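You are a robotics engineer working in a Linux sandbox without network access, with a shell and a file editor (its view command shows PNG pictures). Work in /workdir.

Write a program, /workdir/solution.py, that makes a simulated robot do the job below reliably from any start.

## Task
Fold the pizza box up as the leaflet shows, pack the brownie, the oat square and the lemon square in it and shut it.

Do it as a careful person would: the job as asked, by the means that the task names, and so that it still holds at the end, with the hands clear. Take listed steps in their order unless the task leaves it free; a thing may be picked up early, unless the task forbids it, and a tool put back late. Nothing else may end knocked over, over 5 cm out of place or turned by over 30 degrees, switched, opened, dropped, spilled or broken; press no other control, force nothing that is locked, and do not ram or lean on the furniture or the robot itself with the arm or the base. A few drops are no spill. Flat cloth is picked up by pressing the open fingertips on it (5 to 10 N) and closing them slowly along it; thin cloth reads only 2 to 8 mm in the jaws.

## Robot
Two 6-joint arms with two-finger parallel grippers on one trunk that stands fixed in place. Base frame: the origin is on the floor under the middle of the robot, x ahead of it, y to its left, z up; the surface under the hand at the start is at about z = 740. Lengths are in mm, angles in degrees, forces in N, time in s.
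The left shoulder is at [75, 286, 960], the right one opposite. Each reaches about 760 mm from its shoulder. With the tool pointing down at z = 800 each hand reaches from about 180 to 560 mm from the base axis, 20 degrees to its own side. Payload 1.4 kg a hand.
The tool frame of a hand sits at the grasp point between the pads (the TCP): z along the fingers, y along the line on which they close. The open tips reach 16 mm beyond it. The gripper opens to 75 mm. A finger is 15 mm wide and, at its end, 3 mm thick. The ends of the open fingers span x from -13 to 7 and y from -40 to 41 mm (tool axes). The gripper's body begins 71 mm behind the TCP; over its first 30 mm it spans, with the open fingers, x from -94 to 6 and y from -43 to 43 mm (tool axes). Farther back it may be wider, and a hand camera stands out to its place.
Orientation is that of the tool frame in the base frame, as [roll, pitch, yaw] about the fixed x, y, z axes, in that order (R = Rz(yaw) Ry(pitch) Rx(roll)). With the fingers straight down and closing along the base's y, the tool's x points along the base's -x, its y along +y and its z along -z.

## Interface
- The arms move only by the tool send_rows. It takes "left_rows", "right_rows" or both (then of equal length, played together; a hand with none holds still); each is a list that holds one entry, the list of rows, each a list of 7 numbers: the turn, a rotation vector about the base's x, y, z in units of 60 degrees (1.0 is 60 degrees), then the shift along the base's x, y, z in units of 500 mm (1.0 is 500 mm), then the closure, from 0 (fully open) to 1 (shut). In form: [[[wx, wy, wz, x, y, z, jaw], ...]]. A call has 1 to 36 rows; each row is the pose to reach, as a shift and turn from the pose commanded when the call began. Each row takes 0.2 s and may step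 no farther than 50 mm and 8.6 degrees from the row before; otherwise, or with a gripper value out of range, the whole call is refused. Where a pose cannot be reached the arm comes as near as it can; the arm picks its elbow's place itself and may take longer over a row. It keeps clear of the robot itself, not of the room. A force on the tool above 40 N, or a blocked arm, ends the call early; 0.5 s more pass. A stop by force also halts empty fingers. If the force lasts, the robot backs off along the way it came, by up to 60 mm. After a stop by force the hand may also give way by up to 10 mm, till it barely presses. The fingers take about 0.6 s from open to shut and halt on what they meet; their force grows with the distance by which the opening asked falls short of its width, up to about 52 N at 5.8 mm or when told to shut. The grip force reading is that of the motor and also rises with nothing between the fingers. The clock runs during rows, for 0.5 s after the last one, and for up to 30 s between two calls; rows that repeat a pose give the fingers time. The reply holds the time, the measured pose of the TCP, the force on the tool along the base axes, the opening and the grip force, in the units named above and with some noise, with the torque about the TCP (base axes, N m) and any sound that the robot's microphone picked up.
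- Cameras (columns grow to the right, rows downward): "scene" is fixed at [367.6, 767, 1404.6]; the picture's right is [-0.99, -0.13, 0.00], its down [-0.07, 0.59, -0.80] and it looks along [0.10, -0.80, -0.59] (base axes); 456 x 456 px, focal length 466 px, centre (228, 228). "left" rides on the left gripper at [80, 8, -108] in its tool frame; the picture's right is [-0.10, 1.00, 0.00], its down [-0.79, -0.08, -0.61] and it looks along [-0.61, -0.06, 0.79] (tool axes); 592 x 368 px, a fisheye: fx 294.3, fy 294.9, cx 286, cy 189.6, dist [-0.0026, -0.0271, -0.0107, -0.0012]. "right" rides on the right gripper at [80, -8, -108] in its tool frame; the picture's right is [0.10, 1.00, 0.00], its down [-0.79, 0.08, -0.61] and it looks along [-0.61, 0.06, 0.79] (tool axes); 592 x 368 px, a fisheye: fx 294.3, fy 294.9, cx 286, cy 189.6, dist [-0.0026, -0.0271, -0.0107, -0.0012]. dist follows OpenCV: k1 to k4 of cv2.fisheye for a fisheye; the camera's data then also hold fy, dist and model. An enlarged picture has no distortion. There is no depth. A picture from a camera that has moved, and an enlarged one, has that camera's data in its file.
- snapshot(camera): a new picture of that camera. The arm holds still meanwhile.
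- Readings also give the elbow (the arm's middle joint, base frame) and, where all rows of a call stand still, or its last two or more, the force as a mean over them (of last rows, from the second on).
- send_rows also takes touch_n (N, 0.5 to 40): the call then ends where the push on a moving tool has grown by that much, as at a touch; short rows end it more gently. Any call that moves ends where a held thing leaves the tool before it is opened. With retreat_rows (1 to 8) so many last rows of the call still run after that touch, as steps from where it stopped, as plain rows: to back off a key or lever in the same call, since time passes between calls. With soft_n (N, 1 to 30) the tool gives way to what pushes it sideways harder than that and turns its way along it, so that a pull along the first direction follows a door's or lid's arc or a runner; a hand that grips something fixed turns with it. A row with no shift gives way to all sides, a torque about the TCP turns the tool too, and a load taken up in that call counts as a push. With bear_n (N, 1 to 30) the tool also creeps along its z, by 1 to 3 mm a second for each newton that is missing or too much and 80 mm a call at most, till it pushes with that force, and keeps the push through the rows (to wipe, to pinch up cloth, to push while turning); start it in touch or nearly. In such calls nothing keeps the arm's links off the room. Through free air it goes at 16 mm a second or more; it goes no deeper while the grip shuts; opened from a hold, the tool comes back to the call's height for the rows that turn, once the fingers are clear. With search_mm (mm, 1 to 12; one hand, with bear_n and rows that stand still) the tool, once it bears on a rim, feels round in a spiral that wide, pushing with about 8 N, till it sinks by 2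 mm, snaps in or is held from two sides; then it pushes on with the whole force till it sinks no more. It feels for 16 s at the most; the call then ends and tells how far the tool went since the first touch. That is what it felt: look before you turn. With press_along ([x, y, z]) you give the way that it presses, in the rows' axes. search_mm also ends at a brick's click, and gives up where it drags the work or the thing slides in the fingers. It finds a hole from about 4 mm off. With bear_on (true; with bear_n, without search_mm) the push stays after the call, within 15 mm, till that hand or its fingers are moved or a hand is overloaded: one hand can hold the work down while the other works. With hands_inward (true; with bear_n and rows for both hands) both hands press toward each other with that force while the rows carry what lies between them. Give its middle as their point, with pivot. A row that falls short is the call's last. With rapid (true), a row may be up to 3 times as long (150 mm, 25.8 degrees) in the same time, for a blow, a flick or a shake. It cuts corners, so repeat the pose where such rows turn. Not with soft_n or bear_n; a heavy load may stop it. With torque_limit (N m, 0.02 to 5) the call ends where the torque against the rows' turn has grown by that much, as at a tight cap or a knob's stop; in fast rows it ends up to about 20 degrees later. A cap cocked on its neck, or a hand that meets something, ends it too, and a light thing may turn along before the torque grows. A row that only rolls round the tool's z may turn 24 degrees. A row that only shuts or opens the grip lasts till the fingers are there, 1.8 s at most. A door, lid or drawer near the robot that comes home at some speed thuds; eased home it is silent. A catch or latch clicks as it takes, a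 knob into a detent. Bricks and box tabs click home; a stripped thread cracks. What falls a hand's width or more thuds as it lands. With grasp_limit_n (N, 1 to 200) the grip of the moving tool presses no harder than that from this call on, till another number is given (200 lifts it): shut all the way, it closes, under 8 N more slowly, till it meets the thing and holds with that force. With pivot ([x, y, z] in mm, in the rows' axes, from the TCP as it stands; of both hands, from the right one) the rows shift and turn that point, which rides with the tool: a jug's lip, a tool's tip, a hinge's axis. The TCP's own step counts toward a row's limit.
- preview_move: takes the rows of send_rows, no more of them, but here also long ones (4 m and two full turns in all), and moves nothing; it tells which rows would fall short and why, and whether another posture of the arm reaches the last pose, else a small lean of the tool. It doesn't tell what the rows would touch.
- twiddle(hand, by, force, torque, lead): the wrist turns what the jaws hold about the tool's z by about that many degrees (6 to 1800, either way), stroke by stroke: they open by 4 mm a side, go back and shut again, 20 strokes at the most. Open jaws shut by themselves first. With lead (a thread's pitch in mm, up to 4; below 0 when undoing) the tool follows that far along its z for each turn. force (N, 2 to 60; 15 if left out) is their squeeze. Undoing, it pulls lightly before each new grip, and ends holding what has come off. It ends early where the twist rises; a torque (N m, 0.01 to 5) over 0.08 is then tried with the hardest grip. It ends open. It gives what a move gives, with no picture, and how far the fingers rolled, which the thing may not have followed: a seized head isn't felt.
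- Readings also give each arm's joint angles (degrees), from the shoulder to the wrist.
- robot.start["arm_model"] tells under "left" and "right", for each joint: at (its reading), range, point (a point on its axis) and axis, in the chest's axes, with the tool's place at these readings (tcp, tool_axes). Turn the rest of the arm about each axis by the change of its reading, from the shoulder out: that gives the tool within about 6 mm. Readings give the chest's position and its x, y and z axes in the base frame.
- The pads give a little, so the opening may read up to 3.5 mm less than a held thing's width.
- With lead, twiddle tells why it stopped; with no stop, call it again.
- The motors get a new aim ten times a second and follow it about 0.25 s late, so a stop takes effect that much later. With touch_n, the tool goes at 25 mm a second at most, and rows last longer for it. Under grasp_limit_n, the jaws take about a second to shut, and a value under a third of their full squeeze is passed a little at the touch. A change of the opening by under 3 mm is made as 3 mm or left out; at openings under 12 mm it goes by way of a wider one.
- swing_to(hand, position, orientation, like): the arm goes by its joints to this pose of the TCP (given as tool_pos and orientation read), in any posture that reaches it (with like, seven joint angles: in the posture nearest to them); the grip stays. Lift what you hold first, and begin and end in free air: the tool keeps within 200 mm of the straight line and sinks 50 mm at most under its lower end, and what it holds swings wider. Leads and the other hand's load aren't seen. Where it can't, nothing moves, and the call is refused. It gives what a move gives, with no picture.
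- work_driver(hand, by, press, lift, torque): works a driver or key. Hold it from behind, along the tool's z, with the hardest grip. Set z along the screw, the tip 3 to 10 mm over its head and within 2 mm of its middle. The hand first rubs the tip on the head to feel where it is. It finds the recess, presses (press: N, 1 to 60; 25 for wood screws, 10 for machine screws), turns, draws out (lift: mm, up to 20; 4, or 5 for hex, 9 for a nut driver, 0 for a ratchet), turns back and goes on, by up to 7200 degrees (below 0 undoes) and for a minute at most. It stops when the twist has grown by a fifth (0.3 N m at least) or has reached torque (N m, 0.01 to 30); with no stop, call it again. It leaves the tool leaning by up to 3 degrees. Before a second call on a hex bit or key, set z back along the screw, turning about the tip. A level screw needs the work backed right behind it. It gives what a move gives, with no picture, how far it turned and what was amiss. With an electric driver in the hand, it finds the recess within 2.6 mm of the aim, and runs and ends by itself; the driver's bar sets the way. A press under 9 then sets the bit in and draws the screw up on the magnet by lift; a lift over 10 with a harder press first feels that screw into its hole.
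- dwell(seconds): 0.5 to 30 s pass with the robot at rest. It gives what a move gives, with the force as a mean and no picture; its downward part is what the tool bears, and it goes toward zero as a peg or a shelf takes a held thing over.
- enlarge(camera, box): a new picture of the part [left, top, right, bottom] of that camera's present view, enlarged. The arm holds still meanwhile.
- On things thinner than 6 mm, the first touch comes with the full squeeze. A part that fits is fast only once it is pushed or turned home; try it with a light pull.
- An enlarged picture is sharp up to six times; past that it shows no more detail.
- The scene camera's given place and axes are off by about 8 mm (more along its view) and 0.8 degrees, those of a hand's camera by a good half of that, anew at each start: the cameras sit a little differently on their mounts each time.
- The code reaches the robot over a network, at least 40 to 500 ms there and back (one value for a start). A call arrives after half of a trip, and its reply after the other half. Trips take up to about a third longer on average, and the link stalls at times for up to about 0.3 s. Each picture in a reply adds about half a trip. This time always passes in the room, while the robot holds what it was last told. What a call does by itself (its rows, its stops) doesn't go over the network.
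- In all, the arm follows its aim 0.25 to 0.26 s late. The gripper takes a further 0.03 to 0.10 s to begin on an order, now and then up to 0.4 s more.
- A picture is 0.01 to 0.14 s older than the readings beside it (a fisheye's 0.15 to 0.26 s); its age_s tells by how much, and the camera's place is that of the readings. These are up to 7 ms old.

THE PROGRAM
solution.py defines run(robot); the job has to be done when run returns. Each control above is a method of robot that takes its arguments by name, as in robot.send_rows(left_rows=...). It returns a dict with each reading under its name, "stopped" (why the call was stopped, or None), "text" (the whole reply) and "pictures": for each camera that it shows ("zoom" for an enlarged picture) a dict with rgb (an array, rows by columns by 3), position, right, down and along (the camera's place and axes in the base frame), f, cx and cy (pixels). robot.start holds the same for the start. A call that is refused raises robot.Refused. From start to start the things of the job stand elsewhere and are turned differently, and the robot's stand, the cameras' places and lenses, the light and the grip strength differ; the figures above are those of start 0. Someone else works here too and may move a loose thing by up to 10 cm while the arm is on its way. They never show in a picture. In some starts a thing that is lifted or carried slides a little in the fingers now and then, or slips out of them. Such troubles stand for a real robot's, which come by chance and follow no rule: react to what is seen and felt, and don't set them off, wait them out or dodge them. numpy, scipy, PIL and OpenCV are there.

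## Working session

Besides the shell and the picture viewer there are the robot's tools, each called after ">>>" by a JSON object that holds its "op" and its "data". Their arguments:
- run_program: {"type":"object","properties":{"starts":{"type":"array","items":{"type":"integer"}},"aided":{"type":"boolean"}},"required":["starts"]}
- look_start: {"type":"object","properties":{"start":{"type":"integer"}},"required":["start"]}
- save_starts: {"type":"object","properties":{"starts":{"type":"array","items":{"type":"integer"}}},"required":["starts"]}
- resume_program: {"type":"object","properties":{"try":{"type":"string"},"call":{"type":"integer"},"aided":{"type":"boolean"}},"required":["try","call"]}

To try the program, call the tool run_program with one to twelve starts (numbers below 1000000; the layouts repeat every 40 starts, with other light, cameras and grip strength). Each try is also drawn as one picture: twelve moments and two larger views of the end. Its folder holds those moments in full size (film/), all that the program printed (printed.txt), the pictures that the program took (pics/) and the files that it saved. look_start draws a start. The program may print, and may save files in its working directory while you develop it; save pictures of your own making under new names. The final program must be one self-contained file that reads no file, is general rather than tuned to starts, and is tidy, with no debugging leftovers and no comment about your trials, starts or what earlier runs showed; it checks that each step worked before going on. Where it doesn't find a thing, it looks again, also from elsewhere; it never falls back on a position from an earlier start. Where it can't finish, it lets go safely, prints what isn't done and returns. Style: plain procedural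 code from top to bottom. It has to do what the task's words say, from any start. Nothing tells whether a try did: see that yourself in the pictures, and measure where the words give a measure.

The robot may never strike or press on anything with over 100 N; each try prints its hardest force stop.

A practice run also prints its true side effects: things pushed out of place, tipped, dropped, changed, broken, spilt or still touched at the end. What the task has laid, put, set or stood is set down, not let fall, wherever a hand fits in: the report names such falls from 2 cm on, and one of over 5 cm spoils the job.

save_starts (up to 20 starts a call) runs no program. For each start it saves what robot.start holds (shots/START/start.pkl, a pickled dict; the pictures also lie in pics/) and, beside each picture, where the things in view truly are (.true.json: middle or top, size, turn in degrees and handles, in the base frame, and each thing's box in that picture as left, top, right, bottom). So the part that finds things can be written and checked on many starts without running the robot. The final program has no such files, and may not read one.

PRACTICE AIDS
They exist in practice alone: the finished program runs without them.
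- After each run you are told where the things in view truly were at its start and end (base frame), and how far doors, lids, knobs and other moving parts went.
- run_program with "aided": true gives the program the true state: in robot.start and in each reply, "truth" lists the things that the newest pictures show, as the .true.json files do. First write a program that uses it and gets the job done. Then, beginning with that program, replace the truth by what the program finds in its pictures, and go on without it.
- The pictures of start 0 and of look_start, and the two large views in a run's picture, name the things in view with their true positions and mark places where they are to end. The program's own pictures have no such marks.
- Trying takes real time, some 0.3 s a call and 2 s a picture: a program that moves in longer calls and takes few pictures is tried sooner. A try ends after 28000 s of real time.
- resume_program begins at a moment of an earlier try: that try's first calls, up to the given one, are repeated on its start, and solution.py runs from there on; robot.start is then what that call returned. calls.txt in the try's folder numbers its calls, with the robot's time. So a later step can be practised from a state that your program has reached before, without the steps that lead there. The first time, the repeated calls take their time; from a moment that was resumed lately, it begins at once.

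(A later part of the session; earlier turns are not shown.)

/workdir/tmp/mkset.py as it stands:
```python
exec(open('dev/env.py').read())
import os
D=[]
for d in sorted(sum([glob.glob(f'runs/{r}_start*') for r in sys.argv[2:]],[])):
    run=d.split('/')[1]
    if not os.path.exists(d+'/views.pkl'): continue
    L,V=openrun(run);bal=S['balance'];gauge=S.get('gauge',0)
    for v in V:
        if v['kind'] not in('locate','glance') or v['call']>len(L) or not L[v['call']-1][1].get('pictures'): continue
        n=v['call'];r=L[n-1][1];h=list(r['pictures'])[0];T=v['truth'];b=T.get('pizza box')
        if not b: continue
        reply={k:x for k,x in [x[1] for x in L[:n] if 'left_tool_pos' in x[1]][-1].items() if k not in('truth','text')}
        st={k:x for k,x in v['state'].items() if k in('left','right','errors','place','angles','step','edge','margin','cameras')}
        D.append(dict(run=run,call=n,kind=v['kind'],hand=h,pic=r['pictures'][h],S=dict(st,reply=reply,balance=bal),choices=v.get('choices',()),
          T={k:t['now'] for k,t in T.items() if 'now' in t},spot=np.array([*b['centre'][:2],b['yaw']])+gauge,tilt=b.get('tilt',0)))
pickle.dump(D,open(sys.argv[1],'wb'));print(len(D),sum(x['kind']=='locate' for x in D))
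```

```bash
cd /workdir; cat src/f_pack.py src/g_run.py
```

```text
# ---------------------------------------------------------------- the back wall and the lid

LID = [{'back wall': a, 'lid': b} for a in range(0, 91, 6) for b in range(0, 93, 4) if b < 2 * a + 5]
WINGS = {s: name + ' lid wing' for s, name in SIDE.items()}


def along(a):
    return np.array([0, cosd(a), sind(a)])


def lid_point(back, lid, r):
    return np.array([0, 81.6, 1.5]) + 47.3 * along(back) + r * along(back + lid)


def lid_angle():
    return S['angles']['back wall'] + S['angles']['lid']


def peg(back, lid, x, push=0, gap=0):
    """For the right hand: its shut fingers reach in from the side and lie against the lid's outer face."""
    inward = along(back + lid + 90)
    slope, yaw = np.interp(back + lid, [40, 80, 163], [10, 0, 50]), np.interp(back + lid, [50, 95], [15, 0])
    R = turn(UP, -yaw) @ leaning(0, 90 - slope, 90)
    edge = (72 - x) * (R[:, 2] @ inward / R[0, 2] + 0.3 * abs(R[:, 1] @ inward)) + 7 * abs(R[:, 0] @ inward)
    return pose(lid_point(back, lid, 112) + x * X_AXIS - (max(4, edge) + 1.5 + gap) * inward, R, 0, F=push * inward)


def peg_sweep(back, lid, end, x):
    totals = np.linspace(back + lid, end, 9)
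    backs = np.minimum(back + 0.9 * (totals - totals[0]), 90)
    return [peg(a, total - a, x, min((total - totals[0]) / 30, 2)) for a, total in zip(backs, totals)]


def clamp(tip, pitch, w=0, up=0, press=0, n=0):
    """For the left hand: the front wall is in its jaws, and the box is tipped up about its front edge."""
    hinge = np.array([0, -83, 0])
    return pose(hinge + turn(X_AXIS, tip) @ ([-14, -78.2, 32] - hinge) + up * UP, leaning(tip, -pitch), w, F=-press * UP, n=n)


def plan_raise():
    plans, sweep = [], peg_sweep(23, 18, 118, 45)
    for (s, hand), pitch in product(SIDE.items(), (27, 18)):
        pegs = sided(s, [shifted(sweep[0], 58 * X_AXIS)] + sweep)
        clamps = sided(s, [clamp(0, pitch, 30, 70), clamp(0, pitch, 30), clamp(0, pitch, n=5), clamp(22, pitch, press=2),
                           clamp(0, pitch, press=5), clamp(0, pitch, 30, n=3)])
        (score, B), (holding, H) = merit(hand, pegs), merit(OTHER[hand], clamps)
        score = min(score, holding, on_table([0, -90, 0]), 30)
        if score > 0:
            score = min(score, apart(B, H[2:4]).min() - 15)
        plans.append((score - (27 - pitch) / 3, hand, pegs, clamps))
    return best_of(plans)


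def sweep_lid(hand, pegs, clamps):
    """Tip the box so that a hand gets under the lid, and swing the lid past the upright and back."""
    holder = OTHER[hand]
    park(hand)
    approach(holder, clamps[0])
    work(holder, clamps[1:3], grasp_limit_n=200)
    if not 6 < opening(holder) < 13:
        raise Setback('the front wall is not in the jaws')
    work(holder, clamps[3:4], swing=4)
    travel(hand, on_box(pegs)[0])
    work(hand, pegs[1:2])
    work(holder, clamps[4:5], swing=4)
    for i in range(2, len(pegs), 2):
        work(hand, pegs[i:i + 2])
        if norm(pushing(hand)) > 8:
            break
    work(hand, [dict(k, F=0 * UP) for k in pegs[i::-1]])
    work(holder, [clamps[5], clamps[0]])
    S['angles'].update({'back wall': 44, 'lid': 6})


def raise_lid(ideal):
    for _ in range(4):
        attempt(sweep_lid, *arrange(ideal, plan_raise))
        look([LID], slanted(25))
        if lid_angle() > 38:
            return
    raise Unfinished('the lid does not stay up')


def lid_path(totals):
    """How back wall and lid share these angles, and the force on the wings that takes them there.

    The box is light. It stays in its place because the wrists turn the lid along till it is upright,
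    and because the hands then push down along it.
    """
    def sag(a, b):
        lid = 7.3 * cosd(a + b) - 0.7 * sind(a + b)
        return np.array([lid + 4.7 * cosd(a), 0.6 * lid])

    rest, backs, path = np.array([S['angles']['back wall'], S['angles']['lid']]), np.arange(0, 89, 0.25), []
    for total in totals:
        folds, shove = np.array([backs, total - backs]), np.interp(total, [62, 80, 108, 132], [0, 4, 4, 0])
        moments = [[6.5], [10.5]] * (np.minimum(folds - (rest + sag(*rest))[:, None], 0.4 * folds + 10) + sag(*folds))
        moments += np.interp(total, [min(rest.sum(), 54), 55, 84, 104], [0, -50, -50, 70])
        push = (moments[1] - 20 * shove) / 114
        i = abs(moments[0] - moments[1] - 47.3 * (push * cosd(folds[1]) - shove * sind(folds[1]))).argmin()
        path.append((*folds[:, i], push[i] * along(total + 90) - shove * along(total)))
    return path


def on_wing(s, tilt, lean, w, wing, back, lid, force=0, gap=0):
    """The outer finger against a wing's edge or face, with the push that holds the wing at this angle."""
    depth = 37.8 * sind(min(wing, 90)) - 18
    by_edge, by_tip = 37.8 * cosd(wing) - 18 * np.tan(np.radians(lean)), depth * cosd(wing) / sind(wing)
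    push = max(wing - S['angles'][WINGS[s]], 0) / np.interp(by_tip - by_edge, [-2, 2], [8, 6])
    tip = lid_point(back, lid, 114) + depth * along(back + lid + 90) + s * (74 + max(by_edge, by_tip) + gap) * X_AXIS
    return pose(tip, leaning(tilt, s * lean, 90), w, (0, -s * w / 2, 14), force / 2 - s * push * X_AXIS, 1)


def drawn_back(hand, k):
    """The way back along the fingers, as far as the arm reaches."""
    way = [shifted(k, -by * k['R'][:, 2], F=0 * UP, n=8) for by in (8, 20, 35, 50, 70)]
    return [way[0], way[max(np.cumprod(backward(hand, *tool_poses(way))[1] > 1).sum() - 1, 0)]]


def wing_way(s, lean, first, last, path):
    """Come to a wing, squeeze it in and swing the lid down by it, with the hand tilted so far at first and at last.

    The inner finger leans away from the lid's flap, passes round it and ends on top of the lid, where it does the pushing.
    """
    back, lid, rest = (S['angles'][name] for name in ('back wall', 'lid', WINGS[s]))
    away, start = min(back + lid + 6, 62), min(back + lid, 83)
    beside = dict(on_wing(s, away, 18, 36, rest, back, lid, gap=14), n=0)
    stages = np.array([(away, 18, rest), (away, 18, (rest + 76) / 2), (away, 18, 76), (first, lean, 96)])
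    way = [on_wing(s, tilt, leant, 36, wing, back, lid) for tilt, leant, wing in np.array(
        [np.interp(range(-3, 25), [0, 4, 8, 20], column) for column in stages.T]).T]
    for a, b, force in path:
        tilt = np.interp(a + b, [start, 84, 92, 155], [first, *[min(first + 1.15 * (84 - start), 80)] * 2, last])
        snug = 22 / max(-cosd(a + b - tilt), 0.1) / sind(lean)
        w = np.interp(a + b - tilt, [min(back + lid - first + 8, 40), 48, 115, 140], [36, 66, 66, min(snug, 66)])
        way.append(on_wing(s, tilt, lean, w, 96, a, b, force))
    return [shifted(beside, 45 * along(away + 90)), beside], way + way[-1:] * 4


def plan_wings():
    options, path = {hand: [] for hand in HANDS}, lid_path(np.linspace(lid_angle(), 158.5, 44))
    for (s, hand), lean, first, last in product(SIDE.items(), (58, 50), (33, 42), (18, 0)):
        coming, way = wing_way(s, lean, first, last, path)
        score, B = merit(hand, coming + way[3::8] + [shifted(way[-1], -70 * way[-1]['R'][:, 2], F=0 * UP)])
        options[hand].append((min(score, 30) - (58 - lean) / 2 - (first - 15 - last) / 6, B, (coming, way)))
    (a, A, left), (b, B, right) = best_of(options['left']), best_of(options['right'])
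    gap = min(apart(A[i], B[i]).min() for i in range(3, 11)) if min(a, b) > 0 else 0
    return min(a, b, gap, on_table([0, -130, 0])), {'left': left, 'right': right}


def swing_lid(ways):
    """Both hands squeeze the wings in and take the lid down by them, till they rub inside the side walls."""
    for hand in HANDS:
        park(hand)
    for hand in HANDS:
        approach(hand, ways[hand][0][0])
    move_hands({hand: on_box(ways[hand][0][1:]) for hand in HANDS}, grasp_limit_n=10)
    more = 0
    for i in range(0, len(ways['left'][1]), 4):
        step = {hand: on_box([dict(k, F=k['F'] - s * more * X_AXIS) for k in ways[hand][1][i:i + 4]]) for s, hand in SIDE.items()}
        move_hands(step)
        left, right = (to_box(step[hand][-1]['p']) - to_box(touching(hand)) for hand in HANDS)
        if max(abs(left[2]), abs(right[2]), abs(right[0] - left[0])) > 20:
            break
        more = np.clip(more + 0.15 * (left[0] - right[0]) * (i > 4), -3, 5)
    else:
        S['angles'].update({'back wall': 89, 'lid': 71})
    move_hands({hand: drawn_back(hand, way[-1]) for hand, way in step.items()})


def plan_press():
    plans, edge, pointing = [(-99,)], LEANS[:, :, 0], LEANS[:, :, 2]
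    on_lid = lid_point(S['angles']['back wall'], S['angles']['lid'], 112) + 9 * UP
    for s, hand in SIDE.items():
        presses = holds(OTHER[hand], [on_lid - 14 * s * X_AXIS], 12, LEANS[(pointing[:, 2] < -0.85) & (s * pointing[:, 0] > 0)])
        score, spots, turns, B, _ = holds(hand, [(10 * s, -88, 77)], 0, LEANS[(pointing[:, 1] > 0.4) & (edge[:, 1] > -0.3)])
        for i in (-score).argsort()[:20]:
            clear, press = best_hold(presses, B[i] + [[[0]], [[35]]] * S['place'][1][:, 1])
            plans.append((min(score[i], clear, 22) + 5 * turns[i, 1, 2], hand, pose(spots[i], turns[i], 0), press))
    return best_of(plans)


def press_lid(hand, nudge, press):
    """One hand presses the lid down, while the other holds its flap in, so that this passes behind the front wall."""
    def pressing(total, force):
        return dict(press, p=lid_point(89, total - 89, 112) + [press['p'][0], 0, 2], F=-force * UP, n=4)

    def down_to(total):
        return to_box(fingertips(holder))[2] < pressing(total, 0)['p'][2]

    holder, above = OTHER[hand], shifted(nudge, [0, -15, 40])
    park(hand)
    approach(holder, shifted(press, 45 * UP))
    work(holder, [press, pressing(lid_angle(), 3.5)], grasp_limit_n=20)
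    for force in np.arange(3.5, 14, 1.5):
        if not down_to(160.5):
            work(holder, [pressing(161, force)])
    work(holder, [pressing(max(lid_angle(), 161), 3.5)])
    travel(hand, on_box([above])[0])
    work(hand, [nudge, shifted(nudge, [0, 22, -2], F=np.array([0, 2.5, 1]), n=6)], wait=1)
    for force in (7, 11):
        if not down_to(169):
            work(holder, [pressing(171, force)])
    work(hand, [shifted(nudge, 4 * Y_AXIS, n=4), above])
    if down_to(169):
        work(holder, [dict(pressing(180, 13), n=8)], wait=3)
        S['angles'].update({'back wall': 89, 'lid': 91})
    park(hand)
    lift_off(holder)


def shut_lid(ideal):
    for _ in range(8):
        if lid_angle() > 146:
            attempt(press_lid, *arrange(ideal, plan_press))
        else:
            attempt(swing_lid, *arrange(ideal, plan_wings))
        look([[dict(k, **{wing: 89 if sum(k.values()) > 140 else 56 for wing in WINGS.values()}) for k in LID],
              [{'lid flap': angle} for angle in (S['angles']['lid flap'], 45, 20)]], slanted(40, range(180, 361, 30)))
        if S['angles']['lid flap'] < 60:
            raise Unfinished("the lid's flap is bent outward")
        if lid_angle() > 175:
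            return
    raise Unfinished('the lid does not stay shut')


# ---------------------------------------------------------------- the cakes

CAKE = 42.0
CAKE_SPOTS = [(0, -26), (-36, 32), (36, 32)]
CAKE_BLUES = {'brownie': (-0.29, 0.14), 'oat square': (-0.57, -0.21), 'lemon square': (-1.24, -0.49)}


def squareness(view, P):
    """For each turn, how much each point of a level grid looks like the middle of a cake's top; and whether it is seen.

    Such a top is mottled, has the colour of one of the cakes, and has four straight edges round it.
    """
    eye = camera(view)
    U = project(view['lens'], eye, P)
    tint = cv2.remap(view['tint'], U.astype('f4'), None, cv2.INTER_LINEAR).astype('f4')
    seen = in_picture(U) & ~behind_arms(view['arms'], eye[0], P.reshape(-1, 3)).reshape(U.shape[:2])
    seen = cv2.blur(seen.astype('f4'), (27, 27)) > 0.9
    shades = cv2.GaussianBlur(tint[..., :2] + tint[..., 2:], (0, 0), 1)
    xx, xy, yy = (cv2.Sobel(shades, -1, a, 2 - a) / 4 for a in range(3))
    specks = cv2.blur(np.clip((-(xx + yy) / 2 - 1.2 * np.hypot((xx - yy) / 2, xy)) / 0.005 - 0.7, 0, 1).max(2), (11, 11))
    mottle = np.prod([np.roll(specks, shift, (0, 1)) for shift in product((-5, 5), repeat=2)], 0) ** 0.25
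    red, blue = cv2.split(cv2.blur(tint[..., :2], (4, 4)))
    even = np.max([cv2.blur(((red > 0.22) & (low < blue) & (blue < high)).astype('f4'), (21, 21))
                   for low, high in CAKE_BLUES.values()], 0)
    inside = cv2.blur(cv2.dilate(np.clip(6 * even - 4.3, 0, 1) * np.clip(10 * mottle, 0, 1), np.ones((5, 5))), (5, 5))
    scores, middle = [], (len(P) - 1) / 2
    for yaw in range(0, 90, 6):
        M, sides = cv2.getRotationMatrix2D((middle, middle), -yaw, 1), 1
        turned = cv2.warpAffine(tint * np.float32([2, 1.5, 1]), M, seen.shape, borderMode=cv2.BORDER_REPLICATE)
        slopes = [(v * v).sum(2) for v in np.gradient(turned, axis=(0, 1))]
        for axis, kernel in enumerate(((22, 2), (2, 22))):
            change = cv2.blur(np.maximum(slopes[axis] - 5 * slopes[1 - axis], 0) / (sum(slopes) + 0.015 ** 2), kernel) + 0.03
            sides = sides * np.roll(change, 15, axis) * np.roll(change, -15, axis)
        scores.append(cv2.warpAffine(sides ** 0.25, M, seen.shape, flags=cv2.INTER_LINEAR | cv2.WARP_INVERSE_MAP))
    return seen * inside * np.array(scores), seen


def cakes_in(views, middle, radius, heights):
    """The cakes round a spot whose tops are at one of these heights: the middle of each top and its turn, surest first."""
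    axis, scores, found = np.arange(-radius, radius + 1, 1.5), [], []
    P = np.array([np.dstack(np.meshgrid(middle[0] + axis, middle[1] + axis, [TABLE + z], indexing='ij')) for z in heights])
    if not views:
        return []
    for level in P:
        score, seen = (sum(part) for part in zip(*[squareness(view, level) for view in views]))
        scores.append(score / np.maximum(seen, min(len(views), 1.5)))
    yaws, scores = 6 * np.argmax(scores, 1), np.max(scores, 1)
    while scores.max() > 0.3:
        best = np.unravel_index(scores.argmax(), scores.shape)
        found.append((P[best], yaws[best]))
        scores[norm((P - P[best])[..., :2]) < 36] = 0
    return found


def views_on(hand, target, radius, count):
    """Pictures of a spot from different sides."""
    points = target + radius * turn(UP, np.arange(0, 360, 15)) @ X_AXIS
    attempt(park, OTHER[hand])
    Q, origins, seen = viewpoints(hand, target, 190 + 0.7 * radius, points)
    p, R = forward(hand, Q)
    eyes, score, views = p + R @ S['cameras'][hand][1][0], seen.mean(1) - 0.02 * abs(off_by(origins, [UP]) - 22), []
    for _ in range(min(count, len(Q))):
        best = (score - 0.1 * abs(Q - S[hand]['aim']).max(1)).argmax()
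        attempt(lambda: views.append(go_and_see(hand, Q[best])))
        score -= np.exp(-norm(eyes - eyes[best]) / 90)
    return views


def in_box(p):
    return abs(to_box(p)[:2]).max() < 75


def loose_cakes(offset):
    """The cakes on the board or on the table, to the right of the box."""
    middle = np.array([430, min(S['place'][0][1] - 300, -160), TABLE + 31]) + offset
    cakes = cakes_in(views_on('right', middle, 200 - norm(offset) / 2, 4), middle, 290, (31, 19))
    return [cake for cake in cakes if not in_box(cake[0])]


def packed_cakes(hand):
    """Where the cakes are that can be seen in the box, on its floor or on one another."""
    cakes = cakes_in(views_on(hand, from_box([0, 0, 22]), 60, 2), S['place'][0], 110, (22, 41))
    return [to_box(p)[:2] for p, _ in cakes if in_box(p)]


def cake_spot():
    """A free spot on the box's floor or, if there is none, on top of another cake."""
    spots = np.array(CAKE_SPOTS + list(product(range(-42, 43, 14), range(-26, 39, 8))), float)
    for other in S['packed'][:2]:
        spots = spots[(abs(spots - other) > [50, 53]).any(1)]
    return (spots[0], 5.5) if len(spots) else (np.clip(S['packed'][0], [-42, -26], [42, 38]), 24.5)


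def plan_cake(cake, cakes):
    plans, local, (spot, z) = [(-99,)], to_box(cake[0] - 15.5 * UP), cake_spot()
    others = np.array([to_box(p) for p, _ in cakes if p is not cake[0]] + [999 * UP])
    for (s, hand), pitch, quarter in product(SIDE.items(), (15, 25, 35, 45), range(4)):
        spin, level = cake[1] - yaw_of(S['place'][1]) + 90 * quarter, leaning(0, s * pitch, 90 + 90 * s)
        held, halfway = turn(UP, spin) @ level, turn(UP, ((spin + 180) % 360 - 180) / 2) @ level
        gate, low = np.array([np.clip(local[0], -125, 125), spot[1], 75]), 53 if abs(local[0]) > 170 else 75
        taking = [pose(local + 50 * UP, held, 75), pose(local + 8 * UP, held, 70), pose(local, held, 70)]
        carrying = [pose([*local[:2], low], held, 0), pose([*(local + gate)[:2] / 2, low], halfway, 0), pose(gate, level, 0),
                    pose([*spot, 73], level, 0), pose([*spot, z + 10], level, 0), pose([*spot, z], level, 0, n=3)]
        way = [shifted(k, (47.5 - local[2]) * UP) for k in taking] + [shifted(k, 8 * UP, w=CAKE) for k in carrying]
        Q, margin, _, aimed = reach(hand, on_box(taking + carrying))
        gap = min(norm(others - local - 15.5 * UP - 38 * side * held[:, 1]).min() for side in SIDE) - 30
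        score = min(4 * margin.min(), 2 * off_body(hand, aimed).min(), 3 * gap, merit(hand, way, ())[0], 30)
        plans.append((score - 99 * (abs(np.diff(Q[:, 5])).max() > 2) - abs(pitch - 22) / 5 - 2 * abs(Q[0, 5] - Q[-1, 5]),
                      hand, cake, taking, carrying))
    return best_of(plans)


def holding_cake(hand):
    return CAKE - 6 < opening(hand) < CAKE + 7


def carry(hand, way, **options):
    if holding_cake(hand):
        work(hand, way, **options)
    if not holding_cake(hand):
        raise Setback('no cake is in the jaws')


def pack_cake(hand, cake, taking, carrying):
    """Take a cake with a light grip and set it down in the box. If the way there is barred, set it down where it was."""
    park(OTHER[hand])
    travel(hand, on_box(taking)[0], wait=1)
    shifts = [(p - cake[0]) @ S['place'][1] for p, yaw in cakes_in([snapshot(hand)], cake[0], 60, [cake[0][2] - TABLE])
              if norm(p - cake[0]) < 14 and abs((yaw - cake[1] + 45) % 90 - 45) < 15]
    if not shifts and all(norm(p - cake[0]) > 8 for p in S['doubted']):
        S['doubted'].append(cake[0])
        raise Setback('the cake has moved')
    taking = [shifted(k, sum(shifts)) for k in taking]
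    work(hand, taking[1:])
    work(hand, [dict(taking[-1], w=0, n=2)], grasp_limit_n=4, wait=6)
    try:
        carry(hand, carrying[:-2], wait=1)
        glance(hand)
        carry(hand, carrying[-2:])
    except Setback:
        if holding_cake(hand):
            p, R = forward(hand, S[hand]['aim'])
            work(hand, [pose([*to_box(p + R @ TIP)[:2], 75], S['place'][1].T @ R, 0), shifted(taking[0], 10 * UP, w=0),
                        dict(taking[-1], w=0)])
        raise
    S['packed'].insert(0, carrying[-1]['p'][:2])
    work(hand, [dict(carrying[-1], w=55, n=3), dict(carrying[-3], w=55)])


def pack_cakes(ideal):
    S['packed'], S['doubted'], seen = [], [], []
    for n, offset in enumerate(np.array([(0, 0, 0), (0, 0, 0), (-110, 90, 0), (0, 0, 0), (130, 0, 0), (-60, -130, 0)] * 2)):
        cakes = loose_cakes(offset)[:3 - len(seen)]
        cakes.sort(key=lambda cake: norm(cake[0] - S['place'][0]))
        look([LID], slanted(25))
        if not cakes and len(S['packed']) >= 3 and n > 1:
            return
        for i, cake in enumerate(cakes):
            if not attempt(pack_cake, *arrange(ideal, plan_cake, cake, cakes[i:])):
                break
        seen = packed_cakes(HANDS[n % 2 - 1])
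        if len(seen) >= 3:
            return look([LID], slanted(25))
        S['packed'] = seen + [p for p in S['packed'] if all(norm(p - other) > 25 for other in seen)]
    raise Unfinished('only %d of the cakes are seen in the box' % len(seen))


# ---------------------------------------------------------------- the job

def station(x, nearest, farthest=1000, sideways=(60, 150), yaw=-90):
    """A good place for the box: about x ahead of the robot, and within these distances of the table's edge."""
    return np.clip(x, S['edge'] + nearest, S['edge'] + farthest), np.clip(S['place'][0][1], *sideways), yaw


def fold_sides():
    for name in SIDE.values():
        fold_flap(name + ' side', station(400, 140, 235))


def fold_ears():
    for sy, sx in product(SIDE, SIDE):
        fold_ear(sx, sy, station(400, 140, 240, (70, 130), -99))


def fold_front_wall():
    fold_front(station(400, 140, sideways=(100, 150)))


def fold_lid_flaps():
    for name in ('lid flap', 'right lid wing', 'left lid wing'):
        fold_flap(name, station(255, -20, sideways=(130, 250)))


STEPS = [('finding the box', survey), ('folding the sides up', fold_sides), ('folding the ears in', fold_ears),
         ('locking the front wall', fold_front_wall), ("creasing the lid's wings and flap", fold_lid_flaps),
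         ('raising the back wall and the lid', lambda: raise_lid(station(365, 100))),
         ('packing the cakes', lambda: pack_cakes(station(365, 100))),
         ('shutting the lid', lambda: shut_lid(station(365, 150)))]


def run(robot):
    S.update(robot=robot, reply=robot.start, errors={hand: ERRORS for hand in HANDS}, things=[], clicks=0, margin=6,
             angles={name: 0 for name in PANELS}, place=placed(360, 130, -90), alarm=0)
    for hand in HANDS:
        take_over(hand, 75)
    for n, (_, step) in enumerate(STEPS):
        try:
            step()
        except Unfinished as reason:
            print('Stopped because %s. Not done: %s.' % (reason, ', '.join(name for name, _ in STEPS[n:])))
            break
    recover()
    for hand in HANDS:
        attempt(park, hand)
```

```bash
cd /workdir; cat src/z_dev.py; cat dev/det.sh; cat dev/sum2.py; (timeout 500 python3 tmp/mkset.py tmp/set71.pkl 071 2>&1 | tail -3)
```

```text
# ---- dev only
import pickle,time,traceback
np.set_printoptions(precision=1,suppress=True,linewidth=170)
TMAX=9999;LOG=[];OUT=[];TRUTH={};RESUME=None;FIX=True;SEEN={};VIEWS=[];FIRST=0;LAST=99;NOW=[0];MARK=[]
def say(*a):
    OUT.append(' '.join(str(x) for x in a));open('out.txt','a').write(OUT[-1]+'\n')
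def print(*a): say(len(LOG),'PRINT',*a)
def note(r):
    TRUTH.update({t['name'].replace('pizza box ',''):t for t in r.get('truth',[])})
class Spy:
    def __init__(s,r): s.r=r;s.start=r.start;s.Refused=r.Refused
    def __getattr__(s,n):
        def f(**k):
            if LOG and LOG[-1][2] is None: LOG[-1][2]=state()
            r=getattr(s.r,n)(**k);q=dict(r)
            if r.get('pictures'): q['pictures']={c:dict(p,rgb=cv2.imencode('.png',p['rgb'])[1]) for c,p in r['pictures'].items()}
            LOG.append([n,q,None]);note(r)
            lines=[l for l in r['text'].split('\n') if l and not l.startswith(('left_','right_','chest','time','left joints','right joints','stops so'))]
            if n in('send_rows','swing_to') and lines: say('!!',len(LOG),' '.join(lines)[:170])
            return r
        return f
def state(): return dict({k:(type(v)(v) if isinstance(v,(dict,list)) else v) for k,v in S.items() if k not in('robot','things','reply')},step=NOW[0])
def true_angles(): return {n:t['now'] for n,t in TRUTH.items() if 'now' in t}
def ab(n): return ''.join(w[0] for w in n.split())
def tr():
    b=TRUTH.get('pizza box')
    if not b: return ''
    return f"{b['centre'][0]:.0f},{b['centre'][1]:.0f},{b['yaw']:.0f}"+(f" t{b['tilt']:.0f} " if b.get('tilt') else ' ')+' '.join(ab(n)+f"{a:.0f}" for n,a in sorted(true_angles().items()) if (abs(a-SEEN.get(n,0))>1.5) and not SEEN.update({n:a}))
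fm=lambda v:','.join(f'{x:.0f}' for x in v)
def rep(tag,*hs):
    t=''
    for h in hs:
        p,R=forward(h,true_joints(h));g,GR=forward(h,S[h]['aim']);off=S[h]['off'];BR=S['place'][1]
        t+=f" {h[0]} {fm(to_box(g+GR@off))} e{fm((p+R@off-g-GR@off)@BR)} F{fm(pushing(h)@BR)} w{opening(h):.1f}"
    say(len(LOG),str(tag)+t,'|',tr())
def true_spot():
    b=TRUTH['pizza box'];return np.array([*b['centre'][:2],b['yaw']])+S.get('gauge',0)
def wrap(name):
    def deco(f):
        old=globals()[name];globals()[name]=lambda *a,**k:f(old,*a,**k)
    return deco
@wrap('follow')
def _(old,*a,**k):
    if LOG: LOG[-1][2]=state()
    old(*a,**k)
@wrap('move_hands')
def _(old,ways,*a,**k):
    old(ways,*a,**k);rep('  .',*ways)
@wrap('snapshot')
def _(old,hand):
    v=old(hand);v['call']=len(LOG);return v
@wrap('locate')
def _(old,view,choices=()):
    VIEWS.append(dict(kind='locate',call=view['call'],state=state(),choices=choices,truth=dict(TRUTH)))
    q,place,angles=old(view,choices)
    if not TRUTH: say(len(LOG),'look',view['hand'][0],f'q{q:.2f}',fm(spot_of(place)),' '.join(f'{ab(n)}{angles[n]:.0f}' for o in choices for n in o[0]));return q,place,angles
    d=spot_of(place)-true_spot();T=true_angles();asked=[n for o in choices for n in o[0]]
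    bad=norm(d[:2])>7 or abs(d[2])>3 or q<=.5 or any(abs(angles[n]-T.get(n,0))>(5 if n not in('wall top','inner wall') else 12) for n in asked)
    say(len(LOG),'look'+' BAD'*int(bad),view['hand'][0],f'q{q:.2f} d{fm(d)}',' '.join(f'{ab(n)}{angles[n]:.0f}/{T.get(n,0):.0f}' for n in PANELS if n in asked or abs(angles[n]-T.get(n,0))>5),'|',tr())
    if FIX:
        if bad: place,q=placed(*true_spot()),1
        angles={n:T.get(n,0) if bad or abs(a-T.get(n,0))>6 else a for n,a in angles.items()}
        if T.get('inner wall',0)>80 and T.get('wall top',0)>74 and T['front wall']>86: angles.update(LATCHED)
    return q,place,angles
@wrap('glance')
def _(old,hand):
    before=S['place'];st=None
    try: old(hand);verdict='ok'
    except Setback as e:
        if 'moved' not in str(e): raise
        verdict='moved'
    VIEWS.append(dict(kind='glance',call=len(LOG),state=dict(state(),place=before),truth=dict(TRUTH)))
    if not TRUTH: 
        say(len(LOG),'glance',hand[0],verdict,fm(spot_of(S['place'])-spot_of(before)))
    else:
        d=spot_of(S['place'])-true_spot();say(len(LOG),'glance',hand[0],verdict,'before',fm(spot_of(before)-true_spot()),'after',fm(d))
        if FIX:
            if norm(spot_of(before)-true_spot())<14 and norm(d)>7: S['place']=before
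            verdict='moved' if norm(spot_of(before)-true_spot())>14 else 'ok'
    if verdict=='moved': raise Setback('the box has moved')
@wrap('map_table')
def _(old,views):
    old(views)
    if TRUTH: S['gauge']=spot_of(S['place'])-true_spot()
    say(len(LOG),'survey',[int(100*v['quality']) for v in views],'gauge',S.get('gauge'),'edge',S['edge'],TRUTH.get('carbon cartridge',{}).get('centre',[0])[0]-164,fm(spot_of(S['place'])))
    cv2.imwrite('map.png',np.dstack([np.clip(d*4,0,255) for d,_ in S['things'][:3]]).astype('u1')[::-1,::-1])
@wrap('arrange')
def _(old,ideal,planner,*a):
    t=time.process_time();sc=[]
    def pl(*a):
        p=planner(*a);sc.append(p[0]);return p
    if LOG: MARK.append(len(LOG))
    if S['reply']['time']>TMAX: raise Unfinished('dev time limit')
    say(len(LOG),'=>',planner.__name__,*[x for x in a if isinstance(x,(str,int))])
    p=old(ideal,pl,*a);say(len(LOG),'planned',p[0] if isinstance(p[0],str) else 'both',f'score {sc[-1]:.0f} n{len(sc)} cpu{time.process_time()-t:.0f} t{S["reply"]["time"]:.0f}',fm(spot_of(S['place'])));return p
@wrap('drag')
def _(old,target):
    say(len(LOG),'drag',fm(spot_of(S['place'])),'->',fm(target));old(target)
@wrap('cakes_in')
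def _(old,views,middle,radius,heights):
    F=old(views,middle,radius,heights);VIEWS.append(dict(kind='cakes',calls=[v['call'] for v in views],args=(middle,radius,heights),state=state(),truth=dict(TRUTH)))
    say(len(LOG),'cakes',len(views),*[fm([*p,y]) for p,y in F],'| true',*[fm([*TRUTH[n]['centre'][:2],TRUTH[n]['foot_top_z'][1],TRUTH[n]['yaw']%90]) for n in CAKE_BLUES if n in TRUTH]);return F
GOON=()
def main():
    for n,(name,step) in enumerate(STEPS):
        if FIRST<=n<=LAST:
            NOW[0]=n;say(len(LOG),'=====',name,f'cpu{time.process_time():.0f}')
            try: step()
            except Unfinished as e:
                if n not in GOON or 'time limit' in str(e): raise
                say(len(LOG),'Unfinished:',e);S['bad']=1
            dump()
            if n==4 and S.get('bad'): break
    recover()
    for hand in HANDS: attempt(park,hand)
def stamp(r): return (r['time'],tuple(r['left_tool_pos']),tuple(r['right_tool_pos'])) if 'time' in r else r.get('stamp') or tuple(np.r_[[np.r_[p['position'],p['along']] for p in r.get('pictures',{}).values()]].ravel().round(4))
def dump():
    pickle.dump([stamp(x[1]) for x in LOG],open('times.pkl','wb'))
    if LOG: LOG[-1][2]=state()
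    pickle.dump(LOG,open('log.pkl','wb'));pickle.dump(VIEWS,open('views.pkl','wb'))
    pickle.dump({k:v for k,v in S.items() if k!='robot'},open('state.pkl','wb'))
def run(robot):
    global FIRST,RESUME
    open('out.txt','w').close()
    S.update(robot=Spy(robot), reply=robot.start, errors={hand: ERRORS for hand in HANDS}, things=[],clicks=0,margin=6,angles={name: 0 for name in PANELS}, place=placed(360, 130, -90),alarm=0)
    if robot.start.get('time',1)>0:
        import glob,os
        for d in sorted(glob.glob('/workdir/runs/*/times.pkl'))[::-1]:
            hit=[i+1 for i,k in enumerate(pickle.load(open(d,'rb'))) if k==stamp(robot.start)]
            if hit: RESUME=(d.split('/')[-2],hit[0]);break
        say('resume',RESUME)
    if RESUME:
        d=f'/workdir/runs/{RESUME[0]}/';L=pickle.load(open(d+'log.pkl','rb'))[:RESUME[1]];S.update(pickle.load(open(d+'state.pkl','rb')))
        for t,r,st in L:
            LOG.append([t,dict({k:v for k,v in r.items() if k!='pictures'},stamp=stamp(r)),st]);note(r)
            if 'left_tool_pos' in r: S['reply']=r
        S.update(st);FIRST=FIRST or S.pop('step')
    else:
        note(robot.start)
        for hand in HANDS: take_over(hand,75)
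    try: main()
    except Exception as e: say(traceback.format_exc()[-700:])
    finally: say(len(LOG),'end',f't{S["reply"]["time"]:.0f} cpu{time.process_time():.0f}',tr());dump()
#!/bin/bash
# det.sh RUN_startN a b
awk -v a=$2 -v b=$3 '{n=($1=="!!")?$2:$1} n>=a&&n<=b' /workdir/runs/$1/out.txt | grep -v -E "glance . ok|=>|PRINT" | sed 's/  \. / /; s/(the readings are.*//' | cut -c1-${4:-130}
#!/usr/bin/env python3
# very compact: sum2.py RUN first-last [starts]
import sys,glob,re
a,b=map(int,sys.argv[2].split('-'))
for d in sorted(glob.glob('/workdir/runs/%s_*'%sys.argv[1])):
    if sys.argv[3:] and d.split('start')[1] not in sys.argv[3:]: continue
    o=['['+d.split('_')[-1][5:]+']'];step=-1;names='finding,folding the s,folding the e,locking,creasing,raising,packing,shutting'.split(',')
    for l in open(d+'/out.txt'):
        w=l.split()
        if len(w)<2 or w[1]=='.': continue
        if w[1]=='=====':
            step=[i for i,n in enumerate(names) if n in l][0]
            if a<=step<=b: o.append(f'|{step}@{w[0]}')
        if not a<=step<=b: continue
        if w[1]=='planned': o.append(w[0]+w[2][0]+('' if float(w[4])>10 else '('+w[4]+')'))
        elif w[1]=='drag': o.append('D')
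        elif w[1]=='look':
            p=re.findall(r' ([a-z]+)(-?\d+)(?:/(-?\d+))?',' '+' '.join(x for x in l.split('|')[0].split()[3:] if x[0] not in 'qd'))
            o.append(('BAD'+w[4][2:]+w[5] if 'BAD' in l else '')+('{'+','.join(n+(c if c and abs(int(c)-int(e))<5 else e+('/'+c if c else '')) for n,e,c in p)+'}' if p else ''))
        elif w[1]=='glance':
            if w[3]!='ok': o.append('MOVED')
        elif w[1]=='PRINT': o.append(w[0]+'!'+('40N' if 'force on' in l else ' '.join(w[3:12])))
        elif w[0]=='!!':
            if 'click' in l: o.append('click'*l.count('click'))
        elif w[1]=='end': o.append(' '.join(w[:4]))
        elif 'Error' in l or 'Unfinished:' in l: o.append(l.strip()[-70:])
    print(' '.join(x for x in o if x))
898 425
```

```bash
cd /workdir; python3 dev/sum2.py 071 3-3 | cut -c1-900
```

```text
[40] |3@231 231l {fw18,wt1,iw0} 238r 247!the inner wall is not down {fw52,wt45,iw2,lfe82/88} 252l {fw52,wt50,iw62,lfe82/88} 268r {fw90,wt84/74,iw96/104}
[45] |3@283 283l {fw18,wt1,iw1} 290l 300!the inner wall is not down {fw52,wt48,iw6/1,lfe80/85} 305r {fw90,wt84/78,iw96/101} 321r clickclick
[48] |3@232 D 239l {fw18,wt1,iw0} 246r 255!the inner wall is not down BAD.73d1,1,-1{fw42/51,wt52/7,iw8/1} {fw51,wt7,iw1} 262r 272!the inner wall is not down {fw52,wt5/12,iw6/1,bw0/5} D {wt5/12} 285r 294!the inner wall is not down BAD.78d-0,1,-0{fw45/52,wt34/12,iw2} {fw52,wt4/12,iw2} 301r 311!the inner wall is not down BAD.77d1,2,-0{fw45/52,wt33/12,iw1} {fw52,wt4/12,iw1,rs75/80} D {wt4/12} 326r 333!40N {fw53,wt2/13,iw2} {fw53,wt5/13,iw7/2} 342r 351!the inner wall is not down BAD.73d1,2,-0{fw53,wt13,iw18/1} {fw53,wt8/13,iw11/1} 358 Unfinished: the front wall does not lock
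[49]
[53] |3@236 236l {fw17,wt1,iw1} D {lfe79/84} 250r 259!the inner wall is not down {fw57,wt8/18,iw11/2,ls75/69,lfe79/85,rs83/73} 264r 274!the inner wall is not down {fw62,wt9/18,iw13/1,lfe79/85,rs83/69} 279r 289!the inner wall is not down BAD.77d-1,-1,-0{fw63,wt10/18,iw14/1,rs82/69} 294r 304!the inner wall is not down BAD.64d-1,-0,0{fw63,wt10/18,iw17/1,rs82/69} 309r 319!the inner wall is not down {fw63,wt18,iw1,rs82/69} D {rs81/70} 332r 341!the inner wall is not down {fw68,wt35,iw1,lfe81/90,rs81/69} 346 Unfinished: the front wall does not lock
[57]
[59]
[66] |3@217 217l {fw18,wt1,iw-0,ls84/90} 224l 234!the inner wall is not down {fw52,wt52,iw8/1,ls84/90,lfe81/87} 239l 251!the inner wall is not down {fw52,wt24/29,iw1,ls83/73} 258l {fw52,wt52/58,iw42/32,ls83/90,lfe81/88} D {wt52/58,iw42/32,lfe81/86} D {wt52/58,iw41/32} D {wt52/58,iw40/32,lfe81/86} D {wt52/58,iw40/32,lfe80/86} D {wt52/58,iw39/32,lfe80/86} 310 Unfinished: the arms do not reach the box
[71] |3@245 245l {fw18,wt1,iw0} 253r 260!40N {fw49,wt6/15,iw8/1} D {wt5/15,iw7/1} 274r 283!the inner wall is not down BAD.81d-1,1,0{fw57/51,wt2/15,iw1} 288r 298!the inner wall is not down {fw52,wt16,iw1} {fw52,wt6/16,iw7/1} D {wt5/16,iw7/1} 313r 322!the inner wall is not down {fw53,wt6/16,iw7/1} D {wt6/16,iw7/1} 335r 344!the inner wall is not down {fw53,wt6/16,iw9/1} D {wt6/16,iw9/1} 357r 366!the inner wall is not down BAD.81d-1,0,0{fw60/54,wt2/16,iw1} 371 Unfinished: the front wall does not lock
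[78] |3@315 D 322l {fw18,wt1,iw1} D 336r(9) 345!the inner wall is not down {fw52,wt22,iw1} BAD.84d-0,2,0{fw52,wt8/22,iw11/1} 352r clickclick
```

```bash
cd /workdir; python3 dev/sum2.py 071 4-7 40 45 78 53 48 71 66| cut -c1-1500
```

```text
[40] |4@284 D {wt84/74,iw96/104} 292l {wt84/74,iw96/104,lf65} 314l {wt84/74,iw96/104,lf77} 321l {wt84/74,iw96/104,lf104} 330l {wt84/74,iw96/104,rlw0} 340l {wt84/74,iw96/104,rlw0} 350l {wt84/74,iw96/104,rlw2} 360l {wt84/75,iw96/104,rlw21} 376l {wt84/75,iw96/104,rlw70} 390l {wt84/75,iw96/104,llw7} 400l {wt84/75,iw96/104,llw64} |5@422 D 422!the box cannot be dragged {wt84/75,iw96/104} D 426!the box cannot be dragged {wt84/75,iw96/104} D {wt84/75,iw96/104} D {wt84/75,iw96/104} 442r {wt84/75,iw96/104,bw35,l8} |6@458 {wt84/75,iw96/104,bw35,l13/8} 469r 476!no cake is in the jaws {wt84/75,iw96/104,bw35,l8} 491r 499r {wt84/75,iw96/104,bw34,l7} |7@514 D {wt84/75,iw96/104} 521b MOVED 526!the box has moved BAD.70d1,1,0{wt84/75,iw96/104,bw34,l7,lf103,llw56/64,rlw62/70} 530b BAD.56d-1,2,0{wt84/75,iw96/104,bw92/30,l87/7,lf103,llw89/99,rlw89/70} 560 end t1548 cpu158
[45] |4@338 D 346l BAD.81d1,-0,1{lf-4/2} 356l BAD.78d2,-1,0{lf15/10} 366l {lf65} 384l {lf77} 391l {lf103} 400l {rlw0} 410l {rlw0} 420l {rlw5/0} 430l {rlw0} 440l {rlw0} D 457l {rlw0} 467l {rlw0} 477l {rlw0} 487l {rlw0} 497l {rlw0} 507l {rlw7/2} 517l {rlw8} 527l {rlw68} 549l {llw74} |5@571 D 578r {bw35,l8} |6@594 BAD.73d2,1,-0{bw41/35,l0/8} 605r 613r MOVED 620!the box has moved {bw34,l8} 635r 643r {bw34,l8} |7@658 D 665b BAD.61d-1,0,1{bw92/30,l87/7,lf103,llw89/100,rlw89/68} 695 end t1720 cpu159
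[48] |4@358 D {wt8/13,iw11/1} D {wt7/13,iw10/1} D {wt6/13,iw9/1} 380l(4) {wt6/13,iw9/1,lf-4/1} D {wt4/13} D {wt3/13} D {wt2/13,lfe81/87} D {wt1/13,lfe81/87} D {wt1/13,lfe80/87} 425l(3) BAD.75d2,0,0{wt1/13,lf-4/1,lfe80/87} D {wt0/13,lf-4/1,lfe80/87} D {wt0/13,lf-4/1,lfe80/87} D {wt0/13,lf-4/1,lfe79/87} D {wt-0/13,lf-4/1,lfe79/86} 463l(3) {wt-0/13,lf-2/3,lfe79/86} D {fw65/60,wt-1/13,lfe79/86} D {wt-1/13,lfe79/86} D {fw66/60,wt-1/13,lfe80/86} D {fw65/60,wt-0/13,lfe80/86} D {fw65/60,wt-0/13,lfe80/86} 508l(-1) BAD.84d2,0,-0{fw66/60,wt-0/13,lf17/8,lfe80/86} D {fw67/62,wt-1/13,lfe80/86} D {fw67/61,wt-1/13,lfe80/86} D {fw67/61,wt-1/13,lfe80/86} 539l(5) {fw67/61,wt-1/13,lf64,lfe80/86} D {fw67/62,wt-2/13,lfe80/86} D {fw67/62,wt-2/13,lfe80/86} D {fw67/61,wt-2/13,lfe79/86} D {fw67/61,wt-2/13,lfe79/86} D {fw67/61,wt-2/13,lfe79/86} 592l(-1) {fw67/61,wt-2/13,lf74,lfe79/86} D {fw67/61,wt-3/13,lfe79/86} D {fw67/60,wt-3/13,lfe79/86} D {fw67/61,wt-3/13,lfe78/86} D {fw67/62,wt-2/13,lfe79/86} 627l(4) {fw67/62,wt-2/13,lf103,lfe79/86} 636l {wt-2/13,lfe79/86,rlw0} 646l {wt-2/13,lfe79/86,rlw0} 656l {wt-2/13,lfe79/86,rlw1} 666l {wt-2/13,lfe79/86,rlw0} 678l {wt-2/13,lfe78/86,rlw0} 688l {wt-2/13,lfe78/86,rlw0} 698l {wt-2/13,lfe78/86,rlw0} 708l {wt-2/13,lfe78/86,rlw0} 718l {wt-2/13,lfe78/86,rlw0} 728l {wt-2/13,lfe78/86,rlw0} 738l {wt-2/13,lfe78/86,rlw0} 750l {wt-2/13,lfe78/86,rlw1} 760l {wt-2/13,lfe78/86,rlw1} 770l {wt-2/13,lfe78/86,rlw1} <run_path>.Unfinished: the right lid wing does not stay folded 780
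[53] |4@346 D {lfe83/90} 354l {lf68,lfe83/90} 376l {lf103,lfe83/90} 385l {lfe84/90,rlw0} 395l {lfe84/90,rlw0} 405l {rlw0} 415l {rlw0} 425l {rlw1} 435l {rlw0} 445l {rlw0} 455l {rlw0} 465l {rlw0} 475l {rlw0} 487l {rs76/81,rlw0} 497l {rs76/81,rlw0} 507l {ls64/69,rs76/81,rlw0} 517l {ls63/69,rs75/81,rlw0} <run_path>.Unfinished: the right lid wing does not stay folded 527 end t1314 cpu163
[66] |4@310 D {iw40/32,lfe80/86} 317l {iw40/32,lf48,lfe80/86} 339l {iw40/32,lf56,lfe80/86} 346l {iw40/32,lf76,lfe80/86} 353l {iw40/32,lf103,lfe80/86} 362l {iw40/32,rlw0} 372l {wt52/58,iw39/32,rlw0} 382l {wt52/58,iw39/32,rlw4} 392l {wt52/58,iw39/32,rlw8} 402l {wt52/58,iw39/32,rlw69} D {fw46/52,wt53/58,iw40/32} 431l {fw47/52,iw41/32,llw1} 441l {fw47/52,wt53/58,iw41/32,llw52,rfe90/85} 464 end t1350 cpu1263
[71] |4@371 D {fw64/59,wt2/16} 379l(10) BAD.84d0,1,0{fw65/59,wt2/16,lf11/1,lfe83/88} D {fw64/58,wt2/16,lfe83/88} 396l(10) BAD.85d0,1,1{fw64/58,wt2/16,lf12/5,lfe83/88} 406l {fw64/58,wt2/16,lf68,lfe83/88} 424l {fw64/58,wt2/16,lf103,lfe83/88} D {wt2/17} 440l {wt3/17,rlw0} 450l {wt5/17,rlw0} D {wt5/17} 467l {wt6/17,rlw0} 477l {wt6/17,rlw0} 487l {wt5/17,rlw0} 497l {wt5/17,rlw0} 507l {wt5/17,rlw0} 517l {wt4/17,rlw1} 527l {wt4/17,rlw0} 537l {wt4/17,rlw0} 547l {wt4/17,rlw0} 559l {wt4/17,rlw1} 569l {wt4/17,rlw0} 579l {wt4/17,rs82/77,rlw0} <run_path>.Unfinished: the right lid wing does not stay folded 589 end t1641 cpu169
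[78] |4@369 D 377l {lf78} 401l {lf104} 410l {rlw0} 420l {rlw7} 430l {rlw73} 452l {llw0} 462l {llw0} 472l {llw0} 482l {llw0} 492l BAD.70d2,-0,1{llw74/67} |5@514 D 521r {bw40/35,l4/9} |6@538 {bw35,l9} 549l 558r 567r 573!no cake is in the jaws {bw34,l8} 590r {bw33,l8} |7@605 605b MOVED 608!the box has moved BAD.50d-0,1,0{bw33,l8,lf103,llw56/67,rlw59/73} 610b BAD.36d201,-74,-16{bw91/29,l93/6,lf104,llw84/67,rlw89/69} BAD.27d227,-45,-0{bw95/29,l92/6,lf104,llw89/67,rlw89/69} BAD.23d232,21,18{bw92/29,l94/6,lf104,llw89/67,rlw86/69} BAD.23d84,0,13{bw83/29,l84/6,lf104,llw89/67,rlw89/69} BAD.32d210,-87,-0{bw93/29,l86/6,lf104,llw89/67,rlw89/69} BAD.29d254,-10,2{bw95/29,l92/6,lf104,llw89/67,rlw89/69} BAD.29d142,-3,12{bw78/29,l6,lf20/104,llw56/67,rlw57/69} BAD.37d187,20,24{bw91/29,l30/6,lf20/104,llw57/67,rlw56/69} <run_path>.Unfinished: the box cannot be seen 656 end t1834 cpu314
```

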